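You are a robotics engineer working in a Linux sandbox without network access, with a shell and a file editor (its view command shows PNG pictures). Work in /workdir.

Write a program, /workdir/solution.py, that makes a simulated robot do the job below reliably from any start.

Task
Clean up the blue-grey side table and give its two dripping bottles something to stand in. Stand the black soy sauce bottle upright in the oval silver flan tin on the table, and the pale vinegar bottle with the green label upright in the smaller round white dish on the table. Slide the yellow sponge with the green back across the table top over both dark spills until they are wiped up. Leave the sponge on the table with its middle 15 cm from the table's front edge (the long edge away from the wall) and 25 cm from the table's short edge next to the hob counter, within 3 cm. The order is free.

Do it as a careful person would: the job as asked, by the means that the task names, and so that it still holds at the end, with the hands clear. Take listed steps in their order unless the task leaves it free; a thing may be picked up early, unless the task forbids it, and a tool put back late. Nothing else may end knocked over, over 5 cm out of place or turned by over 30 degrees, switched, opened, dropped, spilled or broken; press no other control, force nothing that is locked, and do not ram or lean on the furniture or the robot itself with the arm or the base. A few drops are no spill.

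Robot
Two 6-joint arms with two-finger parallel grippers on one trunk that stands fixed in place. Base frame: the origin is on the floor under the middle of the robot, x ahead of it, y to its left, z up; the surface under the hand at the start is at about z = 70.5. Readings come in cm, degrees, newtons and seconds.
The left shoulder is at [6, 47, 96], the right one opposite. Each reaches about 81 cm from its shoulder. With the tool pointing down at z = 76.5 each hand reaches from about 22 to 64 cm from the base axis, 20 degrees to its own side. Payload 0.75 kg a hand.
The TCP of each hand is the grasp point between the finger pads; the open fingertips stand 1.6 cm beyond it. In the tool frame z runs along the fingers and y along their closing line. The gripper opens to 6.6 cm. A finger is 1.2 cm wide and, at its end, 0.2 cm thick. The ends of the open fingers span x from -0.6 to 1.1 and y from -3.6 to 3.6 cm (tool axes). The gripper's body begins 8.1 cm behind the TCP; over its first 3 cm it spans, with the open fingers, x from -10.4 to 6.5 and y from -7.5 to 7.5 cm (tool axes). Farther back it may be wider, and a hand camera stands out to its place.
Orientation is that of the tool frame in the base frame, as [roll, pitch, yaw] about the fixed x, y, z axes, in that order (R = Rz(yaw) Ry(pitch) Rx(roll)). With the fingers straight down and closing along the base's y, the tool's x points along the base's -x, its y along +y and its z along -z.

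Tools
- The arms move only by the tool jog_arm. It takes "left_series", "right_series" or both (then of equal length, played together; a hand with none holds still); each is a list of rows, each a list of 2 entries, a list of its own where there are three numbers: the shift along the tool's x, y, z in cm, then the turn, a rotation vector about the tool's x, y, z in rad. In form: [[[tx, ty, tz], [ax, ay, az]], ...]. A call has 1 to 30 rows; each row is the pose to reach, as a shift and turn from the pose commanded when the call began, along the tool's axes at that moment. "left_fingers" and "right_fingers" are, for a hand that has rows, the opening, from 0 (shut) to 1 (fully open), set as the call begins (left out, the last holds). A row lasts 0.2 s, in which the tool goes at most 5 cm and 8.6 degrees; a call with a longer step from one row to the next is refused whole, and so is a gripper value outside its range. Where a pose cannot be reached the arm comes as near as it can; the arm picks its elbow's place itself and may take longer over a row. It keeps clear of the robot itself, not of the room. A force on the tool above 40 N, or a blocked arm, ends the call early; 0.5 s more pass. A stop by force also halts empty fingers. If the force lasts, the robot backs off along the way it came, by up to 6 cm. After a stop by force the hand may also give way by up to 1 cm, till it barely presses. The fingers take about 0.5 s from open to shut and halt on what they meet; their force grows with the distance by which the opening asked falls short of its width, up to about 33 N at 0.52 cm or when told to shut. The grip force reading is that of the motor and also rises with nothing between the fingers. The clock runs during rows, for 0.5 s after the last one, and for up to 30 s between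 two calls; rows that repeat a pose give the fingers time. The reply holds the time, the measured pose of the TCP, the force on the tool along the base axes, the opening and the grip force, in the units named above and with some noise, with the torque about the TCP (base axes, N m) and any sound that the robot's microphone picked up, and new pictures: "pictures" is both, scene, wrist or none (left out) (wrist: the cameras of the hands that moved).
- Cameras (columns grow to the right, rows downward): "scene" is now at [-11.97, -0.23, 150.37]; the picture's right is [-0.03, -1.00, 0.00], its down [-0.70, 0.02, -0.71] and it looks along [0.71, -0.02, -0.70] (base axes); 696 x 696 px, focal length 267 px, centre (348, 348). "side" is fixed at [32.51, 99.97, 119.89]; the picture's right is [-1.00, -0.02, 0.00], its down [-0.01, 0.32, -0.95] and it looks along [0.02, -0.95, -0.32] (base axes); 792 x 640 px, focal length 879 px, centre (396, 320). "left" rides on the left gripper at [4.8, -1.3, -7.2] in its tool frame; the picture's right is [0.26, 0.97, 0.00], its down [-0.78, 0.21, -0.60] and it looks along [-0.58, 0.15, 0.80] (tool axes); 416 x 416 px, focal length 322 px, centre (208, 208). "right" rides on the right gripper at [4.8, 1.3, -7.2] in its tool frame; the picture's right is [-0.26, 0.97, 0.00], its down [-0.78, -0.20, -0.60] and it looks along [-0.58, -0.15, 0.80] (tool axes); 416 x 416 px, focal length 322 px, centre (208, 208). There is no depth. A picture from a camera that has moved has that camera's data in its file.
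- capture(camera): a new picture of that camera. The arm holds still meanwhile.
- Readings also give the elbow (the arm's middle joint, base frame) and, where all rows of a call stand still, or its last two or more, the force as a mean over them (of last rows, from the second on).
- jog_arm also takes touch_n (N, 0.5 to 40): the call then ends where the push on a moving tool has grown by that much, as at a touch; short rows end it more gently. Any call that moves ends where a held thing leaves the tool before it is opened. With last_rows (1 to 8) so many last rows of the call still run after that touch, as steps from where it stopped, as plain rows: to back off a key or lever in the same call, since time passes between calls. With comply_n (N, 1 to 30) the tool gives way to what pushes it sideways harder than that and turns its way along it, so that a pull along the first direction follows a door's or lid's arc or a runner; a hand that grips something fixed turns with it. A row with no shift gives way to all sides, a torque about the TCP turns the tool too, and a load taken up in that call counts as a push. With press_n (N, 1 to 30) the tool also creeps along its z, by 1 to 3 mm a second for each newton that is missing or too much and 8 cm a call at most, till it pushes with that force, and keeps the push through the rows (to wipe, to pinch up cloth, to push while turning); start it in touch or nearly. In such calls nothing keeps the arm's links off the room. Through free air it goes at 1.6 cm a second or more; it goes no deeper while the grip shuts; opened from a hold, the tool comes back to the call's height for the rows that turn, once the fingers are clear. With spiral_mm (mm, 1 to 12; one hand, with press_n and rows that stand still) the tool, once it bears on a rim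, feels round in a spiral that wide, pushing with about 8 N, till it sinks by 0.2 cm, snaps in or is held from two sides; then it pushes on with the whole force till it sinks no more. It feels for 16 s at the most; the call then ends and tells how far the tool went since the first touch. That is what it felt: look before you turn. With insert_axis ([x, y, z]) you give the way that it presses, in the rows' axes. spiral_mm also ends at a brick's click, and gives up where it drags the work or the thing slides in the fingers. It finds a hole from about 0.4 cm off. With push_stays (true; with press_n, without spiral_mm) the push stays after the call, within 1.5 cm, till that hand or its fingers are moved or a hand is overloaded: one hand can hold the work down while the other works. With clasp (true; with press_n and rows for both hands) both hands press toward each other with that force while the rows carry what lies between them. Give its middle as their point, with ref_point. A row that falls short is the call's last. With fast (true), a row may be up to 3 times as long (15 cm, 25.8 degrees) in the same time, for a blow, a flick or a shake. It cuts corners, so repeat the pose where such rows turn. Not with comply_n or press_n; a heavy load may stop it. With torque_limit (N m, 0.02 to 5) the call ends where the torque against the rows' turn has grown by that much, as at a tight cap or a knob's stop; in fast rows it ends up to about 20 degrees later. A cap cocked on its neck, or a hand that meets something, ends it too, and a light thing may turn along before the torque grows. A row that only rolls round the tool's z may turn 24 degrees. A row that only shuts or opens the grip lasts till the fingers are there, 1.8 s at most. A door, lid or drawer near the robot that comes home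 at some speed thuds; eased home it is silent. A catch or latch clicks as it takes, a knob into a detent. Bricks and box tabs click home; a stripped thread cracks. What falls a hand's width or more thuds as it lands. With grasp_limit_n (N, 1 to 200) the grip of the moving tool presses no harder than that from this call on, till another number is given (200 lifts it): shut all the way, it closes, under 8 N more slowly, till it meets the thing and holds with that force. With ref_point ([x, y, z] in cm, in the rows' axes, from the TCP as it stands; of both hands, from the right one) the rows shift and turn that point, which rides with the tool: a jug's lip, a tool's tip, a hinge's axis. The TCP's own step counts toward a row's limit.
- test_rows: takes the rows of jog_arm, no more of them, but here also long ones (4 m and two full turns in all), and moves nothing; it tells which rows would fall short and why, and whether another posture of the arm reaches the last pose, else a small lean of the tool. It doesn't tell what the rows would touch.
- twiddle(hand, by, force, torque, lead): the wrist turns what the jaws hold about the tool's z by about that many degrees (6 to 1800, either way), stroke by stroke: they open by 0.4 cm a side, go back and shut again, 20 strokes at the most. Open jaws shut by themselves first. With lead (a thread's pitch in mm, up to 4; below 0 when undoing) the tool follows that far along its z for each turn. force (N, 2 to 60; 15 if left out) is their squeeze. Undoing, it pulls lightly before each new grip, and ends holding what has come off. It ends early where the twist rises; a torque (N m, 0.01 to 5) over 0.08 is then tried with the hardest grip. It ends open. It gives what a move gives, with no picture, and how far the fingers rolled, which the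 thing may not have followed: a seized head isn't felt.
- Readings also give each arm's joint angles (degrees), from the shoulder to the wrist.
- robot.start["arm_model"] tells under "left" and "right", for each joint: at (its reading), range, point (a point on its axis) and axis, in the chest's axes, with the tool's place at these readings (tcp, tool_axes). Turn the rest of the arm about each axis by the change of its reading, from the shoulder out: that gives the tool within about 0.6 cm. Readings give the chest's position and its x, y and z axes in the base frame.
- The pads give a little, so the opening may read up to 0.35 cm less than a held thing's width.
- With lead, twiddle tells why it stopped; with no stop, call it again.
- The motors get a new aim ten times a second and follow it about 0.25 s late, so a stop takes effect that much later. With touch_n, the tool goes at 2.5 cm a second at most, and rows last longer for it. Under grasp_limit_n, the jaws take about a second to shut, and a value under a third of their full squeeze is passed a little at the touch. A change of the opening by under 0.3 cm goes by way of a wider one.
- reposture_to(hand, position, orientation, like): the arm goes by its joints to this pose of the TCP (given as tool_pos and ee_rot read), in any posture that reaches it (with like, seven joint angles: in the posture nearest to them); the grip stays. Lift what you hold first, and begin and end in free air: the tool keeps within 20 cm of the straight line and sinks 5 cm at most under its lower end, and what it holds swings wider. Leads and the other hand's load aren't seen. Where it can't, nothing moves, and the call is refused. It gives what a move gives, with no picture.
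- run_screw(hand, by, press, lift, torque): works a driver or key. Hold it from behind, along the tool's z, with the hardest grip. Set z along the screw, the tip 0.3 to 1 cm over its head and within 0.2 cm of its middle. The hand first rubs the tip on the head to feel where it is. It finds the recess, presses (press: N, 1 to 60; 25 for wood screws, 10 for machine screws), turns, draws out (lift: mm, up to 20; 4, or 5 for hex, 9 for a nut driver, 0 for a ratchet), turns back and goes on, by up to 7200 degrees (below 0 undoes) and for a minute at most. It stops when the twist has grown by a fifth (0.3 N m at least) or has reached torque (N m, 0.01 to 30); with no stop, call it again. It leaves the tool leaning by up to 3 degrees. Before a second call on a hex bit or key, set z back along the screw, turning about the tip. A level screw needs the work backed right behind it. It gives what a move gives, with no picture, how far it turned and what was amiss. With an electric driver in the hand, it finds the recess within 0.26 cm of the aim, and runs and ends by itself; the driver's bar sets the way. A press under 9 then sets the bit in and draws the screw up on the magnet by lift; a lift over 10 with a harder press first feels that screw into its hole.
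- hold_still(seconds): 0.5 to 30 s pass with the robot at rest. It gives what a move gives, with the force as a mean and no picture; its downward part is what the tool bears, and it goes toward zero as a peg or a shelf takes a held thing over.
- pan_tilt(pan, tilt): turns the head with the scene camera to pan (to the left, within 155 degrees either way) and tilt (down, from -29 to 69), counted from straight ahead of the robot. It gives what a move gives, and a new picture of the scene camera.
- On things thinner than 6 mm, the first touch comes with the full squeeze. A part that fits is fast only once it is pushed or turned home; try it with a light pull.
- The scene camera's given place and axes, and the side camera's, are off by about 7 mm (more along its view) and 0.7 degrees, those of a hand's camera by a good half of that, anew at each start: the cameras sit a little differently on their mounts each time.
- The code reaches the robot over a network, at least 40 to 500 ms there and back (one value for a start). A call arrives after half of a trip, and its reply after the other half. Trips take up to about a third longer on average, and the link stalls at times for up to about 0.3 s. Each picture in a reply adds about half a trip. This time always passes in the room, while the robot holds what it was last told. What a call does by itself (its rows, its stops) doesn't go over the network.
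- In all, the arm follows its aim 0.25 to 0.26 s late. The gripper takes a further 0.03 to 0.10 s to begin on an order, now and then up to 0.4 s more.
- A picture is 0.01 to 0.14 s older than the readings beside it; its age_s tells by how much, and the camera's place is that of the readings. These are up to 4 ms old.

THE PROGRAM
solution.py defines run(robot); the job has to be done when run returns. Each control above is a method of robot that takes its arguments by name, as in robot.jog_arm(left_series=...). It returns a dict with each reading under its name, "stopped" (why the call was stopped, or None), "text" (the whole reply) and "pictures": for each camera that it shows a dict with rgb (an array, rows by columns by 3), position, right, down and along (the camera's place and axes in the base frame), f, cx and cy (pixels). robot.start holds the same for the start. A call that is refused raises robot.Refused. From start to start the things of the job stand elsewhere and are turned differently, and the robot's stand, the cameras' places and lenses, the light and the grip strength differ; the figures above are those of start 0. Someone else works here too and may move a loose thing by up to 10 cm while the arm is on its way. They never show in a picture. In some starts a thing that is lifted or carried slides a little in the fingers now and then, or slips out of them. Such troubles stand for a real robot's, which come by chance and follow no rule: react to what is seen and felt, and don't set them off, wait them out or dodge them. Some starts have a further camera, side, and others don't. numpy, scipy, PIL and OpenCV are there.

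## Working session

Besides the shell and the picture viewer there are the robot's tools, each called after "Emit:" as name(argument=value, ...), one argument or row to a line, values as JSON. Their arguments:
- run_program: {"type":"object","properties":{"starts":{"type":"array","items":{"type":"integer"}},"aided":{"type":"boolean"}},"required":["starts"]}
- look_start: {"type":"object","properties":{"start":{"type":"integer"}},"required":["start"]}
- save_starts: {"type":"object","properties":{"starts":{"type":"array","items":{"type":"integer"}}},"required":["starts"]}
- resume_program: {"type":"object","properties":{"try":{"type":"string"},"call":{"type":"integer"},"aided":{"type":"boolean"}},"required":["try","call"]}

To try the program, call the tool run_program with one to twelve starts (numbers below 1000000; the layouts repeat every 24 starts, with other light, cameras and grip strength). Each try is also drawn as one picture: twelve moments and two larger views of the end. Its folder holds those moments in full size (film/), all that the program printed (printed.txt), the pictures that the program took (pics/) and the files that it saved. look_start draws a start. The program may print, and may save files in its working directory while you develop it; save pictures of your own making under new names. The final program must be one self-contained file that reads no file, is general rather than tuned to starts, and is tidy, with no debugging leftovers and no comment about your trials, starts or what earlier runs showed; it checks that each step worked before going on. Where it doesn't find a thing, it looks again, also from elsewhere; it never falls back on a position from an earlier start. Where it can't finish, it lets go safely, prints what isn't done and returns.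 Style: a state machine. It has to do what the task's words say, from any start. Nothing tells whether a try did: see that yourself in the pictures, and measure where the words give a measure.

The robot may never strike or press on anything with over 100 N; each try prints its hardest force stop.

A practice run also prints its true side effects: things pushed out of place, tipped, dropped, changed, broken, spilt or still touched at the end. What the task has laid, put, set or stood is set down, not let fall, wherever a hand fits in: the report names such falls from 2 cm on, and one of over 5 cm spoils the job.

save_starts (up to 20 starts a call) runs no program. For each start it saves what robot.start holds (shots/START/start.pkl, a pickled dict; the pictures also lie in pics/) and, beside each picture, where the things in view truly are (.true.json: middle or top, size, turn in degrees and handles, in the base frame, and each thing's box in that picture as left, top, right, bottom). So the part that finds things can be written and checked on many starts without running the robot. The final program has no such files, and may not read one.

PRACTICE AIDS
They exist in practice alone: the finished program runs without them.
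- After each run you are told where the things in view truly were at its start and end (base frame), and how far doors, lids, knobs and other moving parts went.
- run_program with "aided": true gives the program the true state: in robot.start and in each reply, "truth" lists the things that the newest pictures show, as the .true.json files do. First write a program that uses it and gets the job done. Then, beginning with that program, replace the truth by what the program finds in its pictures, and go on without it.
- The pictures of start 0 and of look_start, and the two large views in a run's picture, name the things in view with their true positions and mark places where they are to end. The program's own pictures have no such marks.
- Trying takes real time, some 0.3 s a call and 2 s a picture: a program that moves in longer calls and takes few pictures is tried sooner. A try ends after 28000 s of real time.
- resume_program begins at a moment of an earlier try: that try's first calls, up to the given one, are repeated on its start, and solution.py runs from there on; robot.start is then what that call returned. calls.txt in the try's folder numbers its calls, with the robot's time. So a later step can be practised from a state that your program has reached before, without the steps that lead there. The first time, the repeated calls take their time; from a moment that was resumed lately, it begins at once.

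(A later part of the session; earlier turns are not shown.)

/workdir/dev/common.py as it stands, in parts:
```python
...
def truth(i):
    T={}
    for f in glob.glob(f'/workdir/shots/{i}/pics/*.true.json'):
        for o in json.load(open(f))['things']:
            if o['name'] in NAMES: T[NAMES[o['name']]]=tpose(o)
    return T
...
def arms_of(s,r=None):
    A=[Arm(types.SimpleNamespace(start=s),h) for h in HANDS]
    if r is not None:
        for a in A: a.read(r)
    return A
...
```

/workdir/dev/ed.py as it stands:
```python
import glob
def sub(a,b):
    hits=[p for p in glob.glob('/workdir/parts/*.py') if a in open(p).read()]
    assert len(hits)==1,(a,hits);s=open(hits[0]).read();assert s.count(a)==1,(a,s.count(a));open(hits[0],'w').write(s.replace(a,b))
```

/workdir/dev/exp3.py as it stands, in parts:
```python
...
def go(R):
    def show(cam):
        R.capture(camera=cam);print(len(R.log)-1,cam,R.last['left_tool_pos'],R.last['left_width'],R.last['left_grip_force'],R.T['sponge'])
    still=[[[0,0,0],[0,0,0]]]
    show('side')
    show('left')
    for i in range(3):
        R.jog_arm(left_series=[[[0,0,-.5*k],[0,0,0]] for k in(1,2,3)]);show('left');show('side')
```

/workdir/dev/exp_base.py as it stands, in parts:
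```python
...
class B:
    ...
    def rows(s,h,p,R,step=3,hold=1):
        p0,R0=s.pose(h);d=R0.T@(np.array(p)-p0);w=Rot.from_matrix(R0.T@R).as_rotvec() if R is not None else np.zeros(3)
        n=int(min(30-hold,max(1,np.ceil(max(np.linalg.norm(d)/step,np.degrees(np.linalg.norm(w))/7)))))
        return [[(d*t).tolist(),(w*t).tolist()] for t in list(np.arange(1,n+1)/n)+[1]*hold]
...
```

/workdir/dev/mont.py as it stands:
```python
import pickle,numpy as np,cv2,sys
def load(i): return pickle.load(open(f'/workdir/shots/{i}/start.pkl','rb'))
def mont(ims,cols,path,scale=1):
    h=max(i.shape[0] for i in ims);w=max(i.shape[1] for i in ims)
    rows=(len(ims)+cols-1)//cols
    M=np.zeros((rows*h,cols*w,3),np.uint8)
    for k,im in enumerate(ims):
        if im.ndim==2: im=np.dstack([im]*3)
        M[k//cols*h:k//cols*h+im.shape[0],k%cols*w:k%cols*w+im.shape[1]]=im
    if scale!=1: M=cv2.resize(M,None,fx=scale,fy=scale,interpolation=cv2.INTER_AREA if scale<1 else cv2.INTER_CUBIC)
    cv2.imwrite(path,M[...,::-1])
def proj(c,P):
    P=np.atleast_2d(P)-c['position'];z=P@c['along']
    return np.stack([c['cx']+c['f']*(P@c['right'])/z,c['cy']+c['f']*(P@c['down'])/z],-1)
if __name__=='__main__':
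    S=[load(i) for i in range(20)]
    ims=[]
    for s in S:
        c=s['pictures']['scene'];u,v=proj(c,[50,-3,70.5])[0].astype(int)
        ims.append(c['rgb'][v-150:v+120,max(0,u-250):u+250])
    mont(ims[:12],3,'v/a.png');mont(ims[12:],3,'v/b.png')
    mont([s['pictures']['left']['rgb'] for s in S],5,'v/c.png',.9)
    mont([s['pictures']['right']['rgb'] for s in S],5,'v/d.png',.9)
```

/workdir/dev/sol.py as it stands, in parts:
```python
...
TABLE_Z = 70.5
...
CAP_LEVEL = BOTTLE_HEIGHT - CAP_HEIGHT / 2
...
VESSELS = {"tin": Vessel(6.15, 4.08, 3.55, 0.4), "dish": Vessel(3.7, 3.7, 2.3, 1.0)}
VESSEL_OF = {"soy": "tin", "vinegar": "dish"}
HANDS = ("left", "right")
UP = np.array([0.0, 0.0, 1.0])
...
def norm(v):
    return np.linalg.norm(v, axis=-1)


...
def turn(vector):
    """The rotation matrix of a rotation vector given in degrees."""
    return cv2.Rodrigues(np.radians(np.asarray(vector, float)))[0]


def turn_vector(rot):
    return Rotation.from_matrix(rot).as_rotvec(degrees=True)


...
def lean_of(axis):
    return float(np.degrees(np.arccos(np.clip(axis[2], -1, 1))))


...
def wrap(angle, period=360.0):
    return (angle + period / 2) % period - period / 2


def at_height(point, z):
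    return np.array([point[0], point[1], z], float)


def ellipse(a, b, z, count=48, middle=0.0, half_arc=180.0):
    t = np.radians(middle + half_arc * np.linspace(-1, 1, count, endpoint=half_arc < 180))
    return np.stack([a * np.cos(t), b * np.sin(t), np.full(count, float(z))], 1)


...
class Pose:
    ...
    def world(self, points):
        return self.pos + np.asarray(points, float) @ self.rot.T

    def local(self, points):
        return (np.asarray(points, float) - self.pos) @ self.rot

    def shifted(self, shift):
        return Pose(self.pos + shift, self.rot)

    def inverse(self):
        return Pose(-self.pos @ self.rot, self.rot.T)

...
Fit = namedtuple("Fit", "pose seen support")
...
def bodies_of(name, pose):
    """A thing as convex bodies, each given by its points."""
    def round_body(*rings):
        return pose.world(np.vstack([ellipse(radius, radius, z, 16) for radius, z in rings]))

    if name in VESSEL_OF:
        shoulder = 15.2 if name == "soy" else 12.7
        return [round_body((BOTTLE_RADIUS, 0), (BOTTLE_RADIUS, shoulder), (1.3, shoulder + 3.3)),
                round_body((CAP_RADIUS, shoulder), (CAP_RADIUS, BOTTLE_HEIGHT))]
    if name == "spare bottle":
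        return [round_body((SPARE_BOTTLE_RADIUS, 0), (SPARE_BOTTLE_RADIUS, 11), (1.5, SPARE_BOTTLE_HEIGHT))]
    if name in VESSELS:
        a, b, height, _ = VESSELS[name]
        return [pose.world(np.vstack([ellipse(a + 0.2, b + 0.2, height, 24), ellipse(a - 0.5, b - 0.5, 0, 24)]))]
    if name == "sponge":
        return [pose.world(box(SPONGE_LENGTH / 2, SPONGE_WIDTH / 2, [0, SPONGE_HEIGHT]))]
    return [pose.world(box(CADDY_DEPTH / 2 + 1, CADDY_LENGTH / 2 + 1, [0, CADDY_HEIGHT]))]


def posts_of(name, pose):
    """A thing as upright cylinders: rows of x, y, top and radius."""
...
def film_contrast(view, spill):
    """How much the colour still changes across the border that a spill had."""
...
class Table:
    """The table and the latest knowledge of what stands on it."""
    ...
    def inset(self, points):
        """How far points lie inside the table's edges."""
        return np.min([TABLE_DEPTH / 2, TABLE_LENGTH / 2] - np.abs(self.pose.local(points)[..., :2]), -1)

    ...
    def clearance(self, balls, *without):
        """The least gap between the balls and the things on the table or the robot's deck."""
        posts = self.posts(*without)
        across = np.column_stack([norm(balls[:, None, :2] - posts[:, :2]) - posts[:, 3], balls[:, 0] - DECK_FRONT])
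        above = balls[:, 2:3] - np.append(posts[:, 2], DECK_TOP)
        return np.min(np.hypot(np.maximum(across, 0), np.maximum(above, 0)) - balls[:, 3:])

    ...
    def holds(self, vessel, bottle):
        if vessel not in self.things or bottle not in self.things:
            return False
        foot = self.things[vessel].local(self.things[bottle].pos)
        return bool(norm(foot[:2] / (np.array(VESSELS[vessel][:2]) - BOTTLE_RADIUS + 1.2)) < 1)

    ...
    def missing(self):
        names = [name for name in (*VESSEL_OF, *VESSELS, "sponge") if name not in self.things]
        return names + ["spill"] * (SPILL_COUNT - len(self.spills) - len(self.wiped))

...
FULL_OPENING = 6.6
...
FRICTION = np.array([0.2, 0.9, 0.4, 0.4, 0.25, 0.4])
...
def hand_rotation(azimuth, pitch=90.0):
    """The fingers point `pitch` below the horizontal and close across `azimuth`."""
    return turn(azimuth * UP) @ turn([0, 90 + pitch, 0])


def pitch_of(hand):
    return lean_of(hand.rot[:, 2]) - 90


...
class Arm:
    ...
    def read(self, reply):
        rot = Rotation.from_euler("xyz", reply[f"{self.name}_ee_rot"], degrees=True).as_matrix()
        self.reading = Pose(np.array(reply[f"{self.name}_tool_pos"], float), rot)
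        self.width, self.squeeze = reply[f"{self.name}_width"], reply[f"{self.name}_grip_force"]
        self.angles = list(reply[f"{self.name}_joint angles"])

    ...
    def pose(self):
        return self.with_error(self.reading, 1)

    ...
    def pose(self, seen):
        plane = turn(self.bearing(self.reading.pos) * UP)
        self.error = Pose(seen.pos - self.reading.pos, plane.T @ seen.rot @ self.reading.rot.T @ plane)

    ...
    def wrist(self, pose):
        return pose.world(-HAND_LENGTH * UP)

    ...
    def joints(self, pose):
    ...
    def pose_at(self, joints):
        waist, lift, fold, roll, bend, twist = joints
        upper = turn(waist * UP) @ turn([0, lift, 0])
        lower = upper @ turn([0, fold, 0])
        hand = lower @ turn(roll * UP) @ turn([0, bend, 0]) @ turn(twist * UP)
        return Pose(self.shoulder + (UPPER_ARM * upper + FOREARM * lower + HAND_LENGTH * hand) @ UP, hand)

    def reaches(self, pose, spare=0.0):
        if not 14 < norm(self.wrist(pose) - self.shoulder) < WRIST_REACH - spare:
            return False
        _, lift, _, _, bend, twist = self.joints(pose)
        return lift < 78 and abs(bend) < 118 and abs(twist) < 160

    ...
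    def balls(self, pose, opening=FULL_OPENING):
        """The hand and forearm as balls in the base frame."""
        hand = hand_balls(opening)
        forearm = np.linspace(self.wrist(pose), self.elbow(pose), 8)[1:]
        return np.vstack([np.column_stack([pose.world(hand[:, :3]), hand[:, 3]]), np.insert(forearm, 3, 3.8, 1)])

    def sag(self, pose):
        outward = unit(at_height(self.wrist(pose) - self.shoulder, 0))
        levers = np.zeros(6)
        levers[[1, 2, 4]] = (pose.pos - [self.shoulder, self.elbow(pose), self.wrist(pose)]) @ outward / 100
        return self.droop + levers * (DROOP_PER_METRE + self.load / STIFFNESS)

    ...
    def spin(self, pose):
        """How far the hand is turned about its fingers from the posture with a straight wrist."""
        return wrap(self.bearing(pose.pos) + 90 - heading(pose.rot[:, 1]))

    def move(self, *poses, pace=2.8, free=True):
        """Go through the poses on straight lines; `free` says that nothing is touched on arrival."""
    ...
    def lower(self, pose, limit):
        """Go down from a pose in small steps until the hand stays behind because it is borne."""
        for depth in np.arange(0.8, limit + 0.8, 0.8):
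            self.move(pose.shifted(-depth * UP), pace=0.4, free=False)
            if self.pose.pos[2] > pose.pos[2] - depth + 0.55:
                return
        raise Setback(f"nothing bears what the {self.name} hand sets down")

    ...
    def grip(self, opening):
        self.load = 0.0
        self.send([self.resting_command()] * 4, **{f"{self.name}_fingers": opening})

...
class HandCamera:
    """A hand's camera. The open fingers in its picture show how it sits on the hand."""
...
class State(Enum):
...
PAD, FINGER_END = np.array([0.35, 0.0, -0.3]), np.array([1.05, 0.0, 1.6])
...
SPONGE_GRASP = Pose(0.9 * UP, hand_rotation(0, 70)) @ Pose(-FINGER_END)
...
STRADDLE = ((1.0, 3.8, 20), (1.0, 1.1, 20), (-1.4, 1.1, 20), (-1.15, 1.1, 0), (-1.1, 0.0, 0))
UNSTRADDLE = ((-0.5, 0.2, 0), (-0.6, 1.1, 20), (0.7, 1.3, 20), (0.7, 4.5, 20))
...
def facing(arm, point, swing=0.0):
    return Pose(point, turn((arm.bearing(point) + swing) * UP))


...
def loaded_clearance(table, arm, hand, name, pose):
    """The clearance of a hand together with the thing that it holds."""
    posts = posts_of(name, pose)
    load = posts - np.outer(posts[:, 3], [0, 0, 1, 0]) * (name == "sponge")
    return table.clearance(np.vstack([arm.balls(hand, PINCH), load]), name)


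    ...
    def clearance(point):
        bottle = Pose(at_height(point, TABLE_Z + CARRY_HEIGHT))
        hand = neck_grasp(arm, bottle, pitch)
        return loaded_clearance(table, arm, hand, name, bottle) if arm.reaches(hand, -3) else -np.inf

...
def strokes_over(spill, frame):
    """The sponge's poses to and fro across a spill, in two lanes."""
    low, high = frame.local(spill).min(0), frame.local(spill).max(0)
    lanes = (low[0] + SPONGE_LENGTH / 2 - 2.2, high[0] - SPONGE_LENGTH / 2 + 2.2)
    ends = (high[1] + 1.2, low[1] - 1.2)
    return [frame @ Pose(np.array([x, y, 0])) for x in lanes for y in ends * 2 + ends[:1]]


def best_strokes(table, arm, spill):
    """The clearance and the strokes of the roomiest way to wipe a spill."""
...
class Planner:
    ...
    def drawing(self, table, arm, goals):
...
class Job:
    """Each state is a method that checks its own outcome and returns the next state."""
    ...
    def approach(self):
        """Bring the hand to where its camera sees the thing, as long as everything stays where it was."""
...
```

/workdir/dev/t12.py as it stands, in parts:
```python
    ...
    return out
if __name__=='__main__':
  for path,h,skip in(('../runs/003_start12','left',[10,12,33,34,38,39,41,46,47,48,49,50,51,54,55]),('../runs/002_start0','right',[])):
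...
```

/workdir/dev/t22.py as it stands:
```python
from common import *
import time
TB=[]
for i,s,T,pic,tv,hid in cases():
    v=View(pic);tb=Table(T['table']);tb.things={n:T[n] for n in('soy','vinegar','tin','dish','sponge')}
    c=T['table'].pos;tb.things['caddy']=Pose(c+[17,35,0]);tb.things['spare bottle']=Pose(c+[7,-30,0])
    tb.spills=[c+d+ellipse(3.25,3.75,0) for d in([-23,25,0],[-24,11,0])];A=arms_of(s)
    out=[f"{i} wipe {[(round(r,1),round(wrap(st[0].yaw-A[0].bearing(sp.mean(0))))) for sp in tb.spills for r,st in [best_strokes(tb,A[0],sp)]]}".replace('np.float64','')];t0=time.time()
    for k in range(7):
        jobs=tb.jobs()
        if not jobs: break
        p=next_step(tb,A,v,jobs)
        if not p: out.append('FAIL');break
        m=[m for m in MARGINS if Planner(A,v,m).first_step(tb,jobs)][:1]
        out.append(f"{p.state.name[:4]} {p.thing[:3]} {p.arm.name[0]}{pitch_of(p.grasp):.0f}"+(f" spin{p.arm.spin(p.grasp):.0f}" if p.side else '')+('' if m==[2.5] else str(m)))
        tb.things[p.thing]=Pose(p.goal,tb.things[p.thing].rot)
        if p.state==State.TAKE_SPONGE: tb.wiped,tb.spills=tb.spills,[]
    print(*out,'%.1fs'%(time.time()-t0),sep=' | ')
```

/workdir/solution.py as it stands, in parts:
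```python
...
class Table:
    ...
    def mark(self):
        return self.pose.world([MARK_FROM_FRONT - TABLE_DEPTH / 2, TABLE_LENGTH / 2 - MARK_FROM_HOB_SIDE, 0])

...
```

```bash
cd /workdir/dev; cat > t23.py <<'EOF'
from common import *
import sol
s=load(0);A=arms_of(s);a=A[0]
for cx,cy in product((53,58,63),(-10,0,5)):
  c=np.array([cx,cy,70.5]);tb=Table(Pose(c))
  for p in(70,80,90):
    sol.SPONGE_GRASP=G=Pose(0.9 * UP, hand_rotation(0, p)) @ Pose(-FINGER_END);o=[]
    for d in([-23,25,0],[-24,11,0]):
        sp=c+d+ellipse(3.25,3.75,0);r=[]
        for sw in range(-90,91,15):
            st=strokes_over(sp,facing(a,sp.mean(0),sw));co=st[:2]+st[-2:]
            r.append('%4.1f'%min(loaded_clearance(tb,a,q@G,'sponge',q) for q in co) if all(a.reaches(q@G,-1) for q in co) else '   -')
        o.append(' '.join(r))
    print(cx,cy,p,*o,sep=' | ')
EOF
python t23.py
```

```text
53 | -10 | 70 |  2.8  2.0  0.4 -0.6 -1.4 -1.8 -1.5 -0.8 -0.5  0.6  0.7 -0.4 -0.8 |  2.4  1.5  0.4 -1.0 -1.8 -2.6 -2.8 -2.3 -1.8 -1.2  0.0 -0.7 -1.6
53 | -10 | 80 |  1.6  0.8 -0.4 -0.9 -1.1 -1.1 -0.4  0.4  0.9  2.0  2.1  0.9  0.4 |  1.1  1.0 -0.6 -1.6 -2.0 -2.2 -2.0 -1.0 -0.6  0.2  1.5  0.7 -0.3
53 | -10 | 90 | -0.5 -0.4 -1.1 -1.2 -0.9 -0.4  0.8  1.7  2.4  3.6  3.7  2.5  1.7 | -0.6 -0.6 -1.7 -2.2 -2.1 -1.8 -1.1  0.3  0.8  1.7  3.1  2.3  1.1
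53 | 0 | 70 |  2.4  0.8 -0.4 -1.1 -1.8 -1.7 -0.8 -0.6  0.2  1.1 -0.2 -0.8 -1.2 |  2.0  1.4 -0.2 -1.4 -2.1 -2.8 -2.7 -1.8 -1.6 -0.8  0.1 -1.2 -1.8
53 | 0 | 80 |  1.3 -0.1 -0.8 -1.0 -1.2 -0.7  0.3  0.6  1.6  2.6  1.2  0.5  0.1 |  1.1  0.3 -1.1 -1.8 -2.0 -2.2 -1.7 -0.7 -0.4  0.6  1.5  0.2 -0.5
53 | 0 | 90 | -0.3 -1.0 -1.2 -0.9 -0.6  0.4  1.6  2.1  3.2  4.2  2.8  1.8  1.4 | -0.6 -1.0 -2.0 -2.2 -1.9 -1.6 -0.6  0.6  1.1  2.2  3.2  1.8  0.8
53 | 5 | 70 |  1.6  0.1 -0.8 -1.5 -1.8 -1.4 -0.8 -0.3  0.8  0.4 -0.5 -0.8 -1.6 |  1.8  1.0 -0.6 -1.6 -2.4 -2.8 -2.5 -1.8 -1.5 -0.5 -0.3 -1.4 -1.8
53 | 5 | 80 |  0.5 -0.5 -0.9 -1.2 -1.0 -0.2  0.4  1.0  2.3  1.9  0.8  0.3 -0.5 |  1.1 -0.2 -1.4 -1.9 -2.1 -2.1 -1.4 -0.6 -0.2  1.0  1.1 -0.0 -0.6
53 | 5 | 90 | -0.6 -1.2 -1.1 -0.9 -0.2  1.1  1.7  2.6  3.9  3.5  2.3  1.6  0.6 | -0.6 -1.4 -2.1 -2.2 -1.9 -1.4 -0.2  0.6  1.3  2.6  2.8  1.5  0.7
58 | -10 | 70 |  7.5  6.4  4.9  4.1  3.4  3.2  3.8  4.2  4.8  6.1  5.2  4.4  4.2 |    -    -  4.9  3.7  3.0  2.3  2.3  3.1  3.3  4.1  5.2    -    -
58 | -10 | 80 |  5.5  5.3  4.4  4.0  3.8  4.1  5.0  5.5  6.2  7.5  6.6  5.7  5.3 |    -    -    -  3.2  3.0  2.8  3.3  4.4  4.6  5.5    -    -    -
58 | -10 | 90 |  3.1  4.3  3.8  4.0  4.2  4.9  6.4  6.8  7.8  9.2  8.2  7.1  6.6 |    -    -    -    -    -    -  4.3    -    -    -    -    -    -
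58 | 0 | 70 |  6.9  5.3  4.3  3.6  3.2  3.5  4.2  4.6  5.6  5.6  4.5  4.2  3.5 |  6.7  5.9  4.3  3.3  2.6  2.2  2.5  3.2  3.6  4.6  4.6  3.5  3.2
58 | 0 | 80 |  5.7  4.6  4.1  3.8  3.9  4.7  5.4  5.9  7.1  7.0  5.9  5.4  4.6 |  4.5  4.7  3.6  3.1  2.8  2.9  3.7  4.4  4.9  6.1  6.0  4.9  4.4
58 | 0 | 90 |  3.9  3.8  3.8  4.1  4.7  5.9  6.7  7.4  8.7  8.6  7.4  6.7  5.8 |  2.1  3.0  2.8  2.8  3.1  3.7  4.9  5.7  6.4  7.7  7.6  6.4  5.7
58 | 5 | 70 |  6.1  4.8  4.1  3.3  3.2  3.9  4.3  5.0  6.3  5.0  4.3  4.0  3.2 |  6.5  5.4  3.9  3.1  2.4  2.2  2.8  3.2  3.8  5.1  4.2  3.4  3.2
58 | 5 | 80 |  5.1  4.3  4.0  3.8  4.2  5.3  5.5  6.4  7.8  6.4  5.6  5.4  4.2 |  4.6  4.3  3.4  3.0  2.8  3.1  4.0  4.5  5.2  6.5  5.6  4.7  4.3
58 | 5 | 90 |  4.1  3.7  4.0  4.3  5.1  6.5  6.9  8.0  9.4  8.0  7.0  6.5  5.2 |  2.2  3.3  2.8  2.9  3.2  3.9  5.3  5.8  6.7  8.1  7.2  6.1  5.6
63 | -10 | 70 | 12.4 10.9  9.6  8.9  8.2  8.3  9.1  9.3 10.1 11.2  9.9  9.3  8.8 |    -    -    -  8.4  7.7  7.2  7.4  8.2  8.5  9.4    -    -    -
63 | -10 | 80 | 10.3 10.0  9.2  9.0  8.8  9.3 10.4 10.6 11.5 12.6 11.3 10.5 10.2 |    -    -    -    -    -  7.9  8.5  9.4    -    -    -    -    -
63 | -10 | 90 |  8.2  9.0  8.7  9.0  9.4 10.3 11.5 12.1 13.1 14.3 12.8 11.9 11.5 |    -    -    -    -    -    -    -    -    -    -    -    -    -
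63 | 0 | 70 | 11.4  9.9  9.1  8.4  8.2  8.8  9.2  9.8 11.1 10.2  9.4  9.2  8.3 | 11.4 10.3  8.9  8.1  7.4  7.2  7.8  8.2  8.8 10.1  9.2  8.4  8.2
63 | 0 | 80 | 10.3  9.4  9.0  8.8  9.1 10.0 10.5 11.2 12.5 11.6 10.7 10.3  9.4 |  9.2  9.3  8.3  8.0  7.8  8.1  9.1  9.5 10.2 11.6 10.6  9.6  9.3
63 | 0 | 90 |  9.1  8.8  8.9  9.2  9.9 11.3 11.8 12.7 14.1 13.2 12.1 11.6 10.4 |  6.9  8.2  7.8  8.0  8.2  9.0 10.4 10.8 11.8 13.2 12.2 11.1 10.6
63 | 5 | 70 | 10.7  9.5  8.8  8.2  8.3  9.2  9.4 10.3 11.0  9.8  9.2  8.7  8.2 | 11.4  9.9  8.6  7.9  7.2  7.3  8.1  8.3  9.1 10.2  8.9  8.3  7.8
63 | 5 | 80 |  9.8  9.1  8.9  8.8  9.4 10.3 10.7 11.7 12.5 11.2 10.4 10.0  9.0 |  9.3  9.0  8.2  8.0  7.8  8.3  9.4  9.6 10.5 11.6 10.3  9.5  9.1
63 | 5 | 90 |  9.0  8.8  9.1  9.4 10.5 11.6 12.1 13.3 14.1 12.7 11.8 11.3  9.9 |  7.2  8.0  7.7  8.0  8.4  9.3 10.5 11.1 12.1 13.3 11.8 10.9 10.5
```

View /workdir/runs/003_start12/film.png

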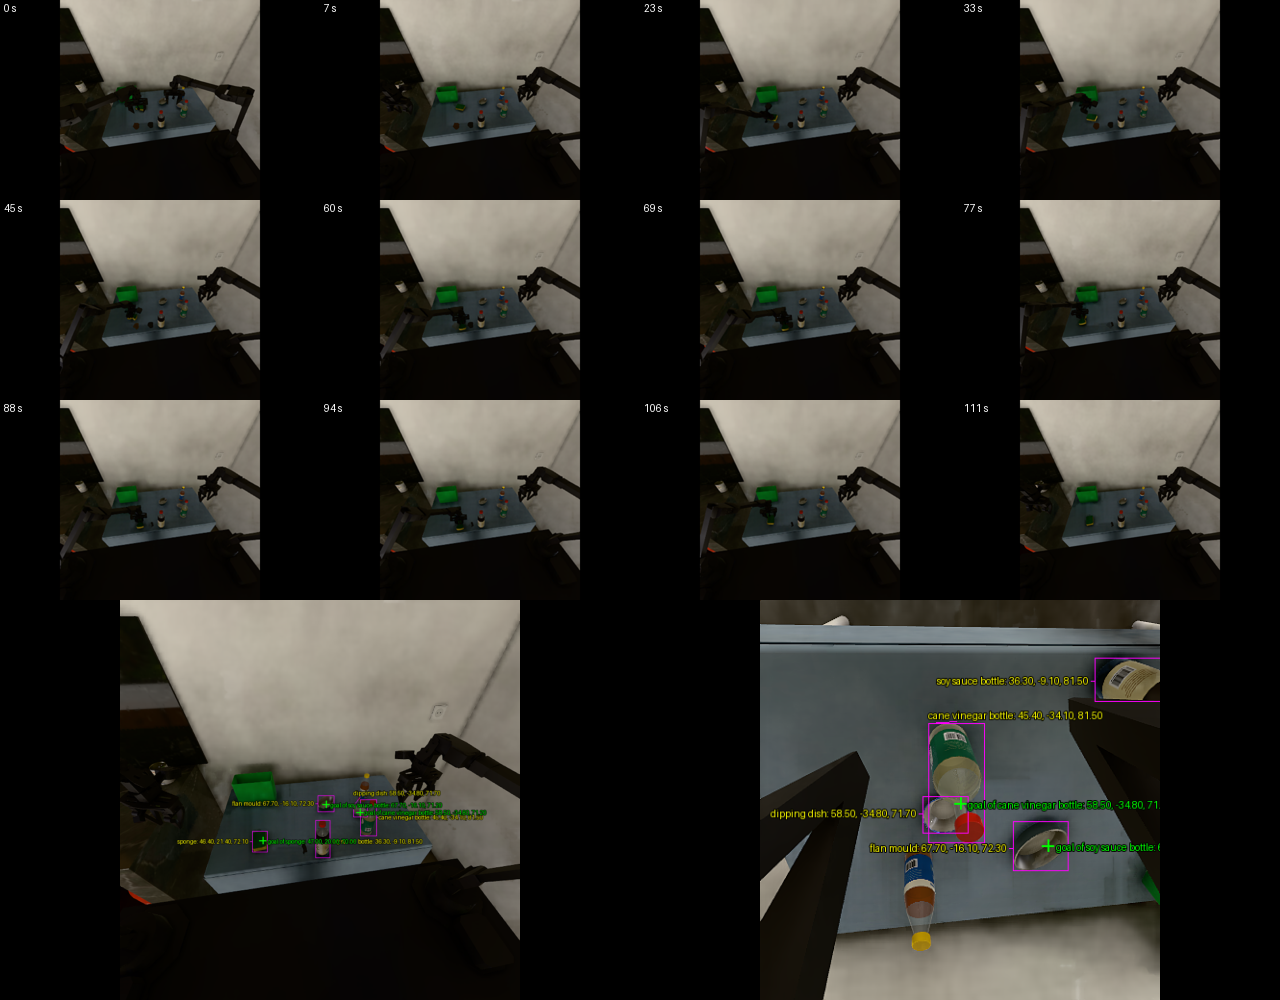

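```bash
cd /workdir/dev; python - <<'EOF'
from ed import sub
sub('''SPONGE_GRASP = Pose(0.9 * UP, hand_rotation(0, 70)) @ Pose(-FINGER_END)
''','')
sub('''def straddling(sponge, side, steps):
    tip = SPONGE_GRASP.world(FINGER_END + [0, side * FULL_OPENING / 2, 0])
    return [sponge @ Pose(tip + [0, side * shift, height], turn([-side * roll, 0, 0])) @ Pose(-tip) @ SPONGE_GRASP
''','''def sponge_grip(pitch):
    """The hand's pose in the frame of the sponge that it holds."""
    return Pose(0.9 * UP, hand_rotation(0, pitch)) @ Pose(-FINGER_END)


def straddling(sponge, grip, side, steps):
    tip = grip.world(FINGER_END + [0, side * FULL_OPENING / 2, 0])
    return [sponge @ Pose(tip + [0, side * shift, height], turn([-side * roll, 0, 0])) @ Pose(-tip) @ grip
''')
sub("def best_strokes(table, arm, spill):","def best_strokes(table, arm, grip, spill):")
sub("range(-75, 91, 15)","range(-70, 81, 10)")
sub("arm.reaches(pose @ SPONGE_GRASP, -1)","arm.reaches(pose @ grip, -1)")
sub('''loaded_clearance(table, arm, pose @ SPONGE_GRASP, "sponge", pose)''','''loaded_clearance(table, arm, pose @ grip, "sponge", pose)''')
sub('''            return self.drawing(table, arm, [table.mark]) or self.taking(table, arm)
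        if any(best_strokes(table, arm, spill)[0] < self.margin - 1 for spill in table.spills):
            return None
''','''            return self.drawing(table, arm, [table.mark]) or self.taking(table, arm, sponge_grip(70))
''')
sub('''        return self.taking(table, arm) or self.drawing(table, arm, nearer)

    def taking(self, table, arm):''','''        for grip in map(sponge_grip, (70, 90)):
            if all(best_strokes(table, arm, grip, spill)[0] > self.margin - 0.5 for spill in table.spills):
                return self.taking(table, arm, grip) or self.drawing(table, arm, nearer)
        return None

    def taking(self, table, arm, grip):''')
sub("abs(arm.spin(sponge @ SPONGE_GRASP))","abs(arm.spin(sponge @ grip))")
sub("CARRY_HEIGHT * UP) @ SPONGE_GRASP","CARRY_HEIGHT * UP) @ grip")
sub("grasp = sponge @ SPONGE_GRASP","grasp = sponge @ grip")
sub("straddling(sponge, side, STRADDLE)","straddling(sponge, grip, side, STRADDLE)")
sub('''        arm = self.plan.arm
        self.approach()
        steps = straddling(self.plan.grasp @ SPONGE_GRASP.inverse(), self.plan.side, STRADDLE)
''','''        arm, grip = self.plan.arm, sponge_grip(pitch_of(self.plan.grasp))
        steps = straddling(self.plan.grasp @ grip.inverse(), grip, self.plan.side, STRADDLE)
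        self.approach()
''')
sub("self.hold = SPONGE_GRASP.inverse()","self.hold = grip.inverse()")
sub("arm.move(aside @ SPONGE_GRASP)","arm.move(aside @ self.hold.inverse())")
sub('''        arm = self.plan.arm
        room, strokes = best_strokes(self.table, arm, spill)''','''        arm, grip = self.plan.arm, self.hold.inverse()
        room, strokes = best_strokes(self.table, arm, grip, spill)''')
sub("hands = [pose @ SPONGE_GRASP for","hands = [pose @ grip for")
sub('''        arm = self.plan.arm
        sponge = facing(arm, point)''','''        arm, grip = self.plan.arm, self.hold.inverse()
        sponge = facing(arm, point)''')
sub("straddling(sponge, side, UNSTRADDLE)","straddling(sponge, grip, side, UNSTRADDLE)")
sub("hand = sponge @ SPONGE_GRASP","hand = sponge @ grip")
sub("straddling(arm.pose @ SPONGE_GRASP.inverse(), side,","straddling(arm.pose @ grip.inverse(), grip, side,")
EOF
cd ..; sh dev/build.sh; cd dev; grep -n SPONGE_GRASP sol.py; sed -i 's/best_strokes(tb,A\[0\],sp)/best_strokes(tb,A[0],sponge_grip(70),sp)/' t22.py; python t22.py | cut -d'|' -f2-
cat > dbg.py <<'EOF'


# ================= development only
import pickle as _pickle, time as _time, traceback as _tb
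np.set_printoptions(precision=2,suppress=True,linewidth=250)
class Spy:
    def __init__(s,robot):
        s._r=robot;s.start=robot.start;s.Refused=robot.Refused;s.log=[('start',{},robot.start)];s.last=robot.start;s.notes=[]
    def __getattr__(s,name):
        def call(**k):
            r=getattr(s._r,name)(**k);s.log.append((name,k,r))
            if 'time_s' in r: s.last=r
            return r
        return call
def _pp(p): return (p.pos.copy(),p.rot.copy())
def run(robot):
    R=Spy(robot);t0=_time.time();G=globals()
    def wrapm(cls,name,after,before=None):
        f=getattr(cls,name)
        def g(self,*a,**k):
            if before: before(self,*a,**k)
            try: return f(self,*a,**k)
            finally: after(self,*a,**k)
        setattr(cls,name,g)
    def n(): return len(R.log)-1
    def mv(a,*p,**k): print('  ',n(),a.name[0],'t',R.last['time_s'],'at',a.pose.pos,'miss',a.pose.pos-p[-1].pos,turn_vector(a.pose.rot@p[-1].rot.T).round(1),'F',R.last[a.name+'_force'],'w',a.width,a.squeeze,'j',np.array(a.angles)[4:])
    wrapm(Arm,'move',mv)
    wrapm(Arm,'grip',lambda a,o:print('  ',n(),'grip',round(o,2),a.width,a.squeeze,a.pose.pos))
    def st(name):
        def before(j): print('==',name,n(),'t',R.last['time_s'],'real %.0f'%(_time.time()-t0))
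        def after(j):
            if name=='choose' and j.plan: print('   plan',j.plan.state.name,j.plan.thing,j.plan.arm.name,round(pitch_of(j.plan.grasp)),j.plan.goal,j.plan.side)
        wrapm(Job,name,after,before)
    for s in State:
        if s is not State.DONE: st(s.name.lower())
    def sv(t,view,hidden,held=None):
        print('  ',n(),'survey',*['%s %s%s'%(k,p.pos[:2].round(1),' z%.1f lean %.1f'%(p.pos[2]-TABLE_Z,lean_of(p.rot[:,2])) if k in VESSEL_OF else ' %.0f'%p.yaw if k in('sponge','tin') else '') for k,p in sorted(t.things.items())],{k:round(v,2) for k,v in t.rim_seen.items()},'mark',t.mark[:2].round(1),[(s.mean(0)[:2].round(1).tolist(),len(s)//16) for s in t.spills])
        R.notes.append(('survey',n(),_pp(view.camera),_pp(t.pose),{k:_pp(p) for k,p in t.things.items()},list(t.spills),list(t.wiped),np.packbits(hidden),held))
    wrapm(Table,'survey',sv)
    wrapm(Table,'inspect_spills',lambda t,v,h:print('   spills left',len(t.spills),'film',[round(float(film_contrast(v,s)),2) for s in t.spills+t.wiped]))
    fo=G['fit_outline'];last=[]
    def spyfit(view,outline,*a,**k):
        f=fo(view,outline,*a,**k);who=[x.name for x in _tb.extract_stack(limit=6)]
        if 'survey' not in who and 'g' not in who[-2:] and {'sight','held_cap'}&set(who) or who[-2]=='watch_bottle':
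            print('  ',n(),'fit',who[-2],'%.2f %.2f'%f[1:],f.pose.pos,turn_vector(f.pose.rot@a[0].rot.T).round(1),'from',a[0].pos)
            R.notes.append(('fit',n(),_pp(view.camera),getattr(outline,'func',outline).__name__,getattr(outline,'args',()),_pp(f.pose)))
        return f
    G['fit_outline']=spyfit
    wrapm(HandCamera,'sight',lambda c,*a:print('      error',c.arm.error.pos,turn_vector(c.arm.error.rot).round(1),'mount %.2f'%c.support))
    wrapm(Job,'measure_hold',lambda j:print('      cap in hand',j.hold.world(CAP_LEVEL*UP),'foot',j.plan.arm.pose.world(j.hold.pos)-TABLE_Z*UP))
    try: Job(R).run()
    finally:
        print('real %.0f cpu %.0f'%(_time.time()-t0,_time.process_time()))
        _pickle.dump(R.log,open('log.pkl','wb'));_pickle.dump(R.notes,open('notes.pkl','wb'))
EOF
cat > build.sh <<'EOF'
cat /workdir/parts/*.py > /workdir/dev/sol.py
[ "$1" = dbg ] && cat /workdir/dev/sol.py /workdir/dev/dbg.py > /workdir/solution.py
[ "$1" = final ] && cp /workdir/dev/sol.py /workdir/solution.py
true
EOF
python - <<'EOF'
import pickle
s=pickle.load(open('/workdir/shots/0/start.pkl','rb'));print({k:v for k,v in s['pictures']['left'].items() if k!='rgb'})
EOF
```

```text
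 TAKE spo l70 spin89 | TAKE soy r40 | TAKE vin r40 | 0.4s
 TAKE soy r40 | DRAW spo l55 | TAKE spo l70 spin-13 | TAKE vin r40 | 0.9s
 TAKE soy l40 | TAKE spo l90 spin-35 | TAKE vin r48 | 0.8s
 DRAW spo l55 | TAKE spo l70 spin-72 | TAKE soy l40 | TAKE vin r40 | 0.7s
 TAKE spo l70 spin27 | TAKE soy l40 | TAKE vin r40 | 0.4s
 TAKE soy r40 | TAKE spo l70 spin-4 | TAKE vin r40 | 0.7s
 TAKE soy l40 | TAKE spo l70 spin-60 | TAKE vin r40 | 0.7s
 TAKE spo l70 spin18 | TAKE soy r40 | TAKE vin r48 | 0.3s
 TAKE spo l70 spin10 | TAKE soy l40 | TAKE vin r40 | 0.4s
 DRAW spo l55 | TAKE spo l70 spin57 | TAKE soy r32 | TAKE vin r40 | 0.6s
 TAKE soy l32 | DRAW spo l55 | TAKE spo l90 spin19 | TAKE vin r48 | 1.0s
 DRAW spo l55 | TAKE spo l70 spin42 | TAKE soy r40 | TAKE vin r40 | 0.6s
 TAKE soy r40 | DRAW spo l45 | TAKE spo l70 spin79 | TAKE vin r40 | 0.9s
 TAKE spo l70 spin59 | TAKE soy r40 | TAKE vin r40 | 0.4s
 TAKE spo l70 spin-51 | TAKE soy r40 | TAKE vin r40 | 0.4s
 DRAW spo l55 | TAKE spo l70 spin-18 | TAKE soy r40 | TAKE vin r40 | 0.6s
 TAKE soy r40 | DRAW spo l55 | TAKE spo l70 spin-1 | TAKE vin r40 | 0.9s
 TAKE spo l90 spin67 | TAKE soy l32 | TAKE vin r40 | 0.4s
 TAKE soy l40 | TAKE spo l90 spin8 | TAKE vin r40 | 0.8s
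 TAKE soy r40 | TAKE spo l90 spin-82 | TAKE vin r40 | 0.7s
{'position': array([ 22.19,   9.44, 114.16]), 'right': array([-0.2562,  0.9666,  0.0101]), 'down': array([0.7784, 0.2001, 0.5949]), 'along': array([ 0.573 ,  0.1603, -0.8037]), 'f': 322.4, 'cx': 208.0, 'cy': 208.0, 'age_s': 0.023}
```

```bash
cd /workdir/dev; sh build.sh; cat > mock.py <<'EOF'
from common import *
import sol,time
class Mock:
    class Refused(Exception): pass
    def __init__(m,i,stop_at=()):
        m.start=s=load(i);T=truth(i);m.c=c=T['table'].pos;m.table=T['table'];m.T={n:T[n] for n in('soy','vinegar','tin','dish','sponge')}
        m.T['caddy']=Pose(c+[17,35,0]);m.T['spare bottle']=Pose(c+[7,-30,0]);m.A={a.name:a for a in arms_of(s)}
        m.cmd={h:m.A[h].command for h in HANDS};m.p={h:m.A[h].reading for h in HANDS};m.w=dict.fromkeys(HANDS,6.6);m.held={};m.t=0;m.n=0;m.stop_at=stop_at;m.rub=0;m.room=9;m.reach=0;m.pics=0
    def reply(m,stopped=None):
        r=dict(m.start,stopped=stopped,time_s=round(m.t,1))
        for h in HANDS:
            r[h+'_tool_pos']=m.p[h].pos.round(2);r[h+'_ee_rot']=Rotation.from_matrix(m.p[h].rot).as_euler('xyz',degrees=True).round(1);r[h+'_width']=m.w[h];r[h+'_grip_force']=20*(h in m.held)
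        return r
    def go(m,h,c):
        a=m.A[h];m.cmd[h]=c;a.load=4.5*(m.held.get(h,[0])[0] in VESSEL_OF);j=a.joints(c)+a.sag(c);old=a.joints(m.p[h]);p=a.pose_at(j+np.clip(wrap(old-j,180),-FRICTION,FRICTION))
        m.reach=max(m.reach,norm(a.wrist(c)-a.shoulder));S=m.T['sponge']
        if h in m.held:
            n,hold=m.held[h];q=p@hold;floor=70.5+sum(VESSELS[v].seat for v in VESSELS if norm((q.pos-m.T[v].pos)[:2])<2)
            if q.pos[2]<floor: p=p.shifted((floor-q.pos[2])*UP);m.rub+=n=='sponge'
            m.T[n]=p@hold
        elif m.w[h]<3 and p.world(FINGER_END)[2]<73.2 and norm(p.world(FINGER_END)-S.pos)<5: m.T['sponge']=S.shifted(at_height(p.pos-m.p[h].pos,0))
        m.p[h]=p;tb=Table(m.table);tb.things=m.T;n=m.job.plan.thing if m.job.plan else None
        m.room=min(m.room,loaded_clearance(tb,a,p,n,m.T[n]) if h in m.held else tb.clearance(a.balls(p),n))
    def jog_arm(m,**k):
        h='left' if 'left_series' in k else 'right';o=m.cmd[h];m.n+=1;rows=k[h+'_series'];m.t+=.8+.2*len(rows);assert len(rows)<=30
        stop=m.n in m.stop_at
        if h+'_fingers' in k:
            m.w[h]=6.6*k[h+'_fingers']
            if m.w[h]>6 and h in m.held:
                n=m.held.pop(h)[0];q=m.T[n]
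                if q.pos[2]>72: print('DROP',n,q.pos)
                m.T[n]=Pose(at_height(q.pos,70.5),turn(q.yaw*UP))
            elif m.w[h]<6:
                for n,z in(('soy',20.3),('vinegar',20.3),('sponge',2.5)):
                    if norm(m.T[n].pos+z*UP-m.p[h].pos)<2.5: m.held[h]=(n,m.p[h].inverse()@(m.T[n] if z>5 else Pose(at_height(m.p[h].world(FINGER_END),70.5),m.T[n].rot)));m.w[h]=max(m.w[h],2.4)
        for t,r in rows[:len(rows)//2] if stop else rows:
            c=o@Pose(np.array(t),turn(np.degrees(r)));assert norm(c.pos-m.cmd[h].pos)<5 and norm(turn_vector(c.rot@m.cmd[h].rot.T))<8.6;m.go(h,c)
        return m.reply('force' if stop else None)
    def reposture_to(m,hand,position,orientation,like):
        m.go(hand,Pose(np.array(position),Rotation.from_euler('xyz',orientation,degrees=True).as_matrix()));return m.reply()
    def capture(m,camera): m.t+=.5;m.pics+=1;return m.start
def survey(t,view,hidden,held=None):
    t.things.update({n:p for n,p in M.T.items() if n!=held});t.rim_seen=dict.fromkeys(VESSELS,1.)
    if 'spill' in t.missing(): t.spills=[M.c+d+ellipse(3.25,3.75,0) for d in([-23,25,0],[-24,11,0])]
def inspect(t,v,h):
    if M.rub>100: t.wiped,t.spills=t.wiped+t.spills,[]
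Table.survey=survey;Table.inspect_spills=inspect;sol.locate_table=lambda v,h:M.table
HandCamera.calibrate=HandCamera.sight_cap=HandCamera.sight_sponge=lambda *a:None
HandCamera.held_cap=lambda c,e:M.p[c.arm.name].local(M.T[M.job.plan.thing].world(CAP_LEVEL*UP))
sol.fit_outline=lambda v,o,*a,**k:Fit(M.T[o.args[0]],1,1)
def trial(i,stop_at=(),jitter=0):
    global M
    M=Mock(i,stop_at)
    if jitter:
        tb=Table(M.table);tb.things=M.T;n=np.random.choice(['soy','vinegar','tin','dish','sponge'])
        for _ in range(100):
            q=M.T[n].shifted(turn(np.random.rand()*360*UP)[:,0]*np.random.uniform(5,10));b=posts_of(n,q);b[:,2]=70.5
            if tb.inset(q.pos)>4 and tb.clearance(b,n)>1: M.T[n]=q;print('  moved',n,q.pos[:2]-M.c[:2]);break
    M.job=Job(M);t0=time.time();M.job.run();print(i,stop_at,'sim %.0f calls %d room %.1f reach %.1f cpu %.1f'%(M.t,M.n,M.room,M.reach,time.time()-t0),{k:v for k,v in M.job.tries.items() if type(k) is str})
if __name__=='__main__':
    for i in range(20): trial(i,tuple(np.random.randint(3,70,2).tolist()) if 'stop' in sys.argv else (),'jit' in sys.argv)
EOF
python mock.py 2>&1 | paste - - | cut -c1-200
```

```text
The job is done.	0 () sim 177 calls 59 room -1.3 reach 56.3 cpu 1.4 {'sponge': 1, 'soy': 1, 'vinegar': 1}
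The job is done.	1 () sim 197 calls 67 room -1.3 reach 57.8 cpu 1.7 {'soy': 1, 'sponge': 2, 'vinegar': 1}
The job is done.	2 () sim 170 calls 59 room -1.3 reach 57.1 cpu 1.5 {'soy': 1, 'sponge': 1, 'vinegar': 1}
The job is done.	3 () sim 201 calls 67 room -1.3 reach 56.0 cpu 1.6 {'sponge': 2, 'soy': 1, 'vinegar': 1}
The job is done.	4 () sim 172 calls 59 room -1.3 reach 55.6 cpu 1.3 {'sponge': 1, 'soy': 1, 'vinegar': 1}
The job is done.	5 () sim 173 calls 59 room -1.3 reach 56.0 cpu 1.4 {'soy': 1, 'sponge': 1, 'vinegar': 1}
The job is done.	6 () sim 174 calls 59 room -1.3 reach 54.5 cpu 1.3 {'soy': 1, 'sponge': 1, 'vinegar': 1}
The job is done.	7 () sim 169 calls 59 room -1.3 reach 54.8 cpu 1.2 {'sponge': 1, 'soy': 1, 'vinegar': 1}
The job is done.	8 () sim 174 calls 59 room -1.3 reach 58.1 cpu 1.2 {'sponge': 1, 'soy': 1, 'vinegar': 1}
The job is done.	9 () sim 197 calls 67 room -1.3 reach 57.3 cpu 1.4 {'sponge': 2, 'soy': 1, 'vinegar': 1}
The job is done.	10 () sim 199 calls 67 room -1.3 reach 56.1 cpu 1.6 {'soy': 1, 'sponge': 2, 'vinegar': 1}
The job is done.	11 () sim 198 calls 67 room -1.3 reach 54.7 cpu 1.5 {'sponge': 2, 'soy': 1, 'vinegar': 1}
The job is done.	12 () sim 203 calls 67 room -1.3 reach 57.7 cpu 1.6 {'soy': 1, 'sponge': 2, 'vinegar': 1}
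The job is done.	13 () sim 173 calls 59 room -1.3 reach 57.6 cpu 1.2 {'sponge': 1, 'soy': 1, 'vinegar': 1}
The job is done.	14 () sim 172 calls 59 room -1.3 reach 56.5 cpu 1.2 {'sponge': 1, 'soy': 1, 'vinegar': 1}
The job is done.	15 () sim 199 calls 67 room -1.3 reach 55.7 cpu 1.4 {'sponge': 2, 'soy': 1, 'vinegar': 1}
The job is done.	16 () sim 199 calls 67 room -1.3 reach 58.0 cpu 1.5 {'soy': 1, 'sponge': 2, 'vinegar': 1}
The job is done.	17 () sim 172 calls 59 room -1.3 reach 57.9 cpu 1.2 {'sponge': 1, 'soy': 1, 'vinegar': 1}
The job is done.	18 () sim 172 calls 59 room -1.3 reach 58.1 cpu 1.3 {'soy': 1, 'sponge': 1, 'vinegar': 1}
The job is done.	19 () sim 173 calls 59 room -1.3 reach 55.3 cpu 1.3 {'soy': 1, 'sponge': 1, 'vinegar': 1}
```

```bash
cd /workdir; sh dev/build.sh dbg; python -c "import solution"
```

```text
(no output)
```

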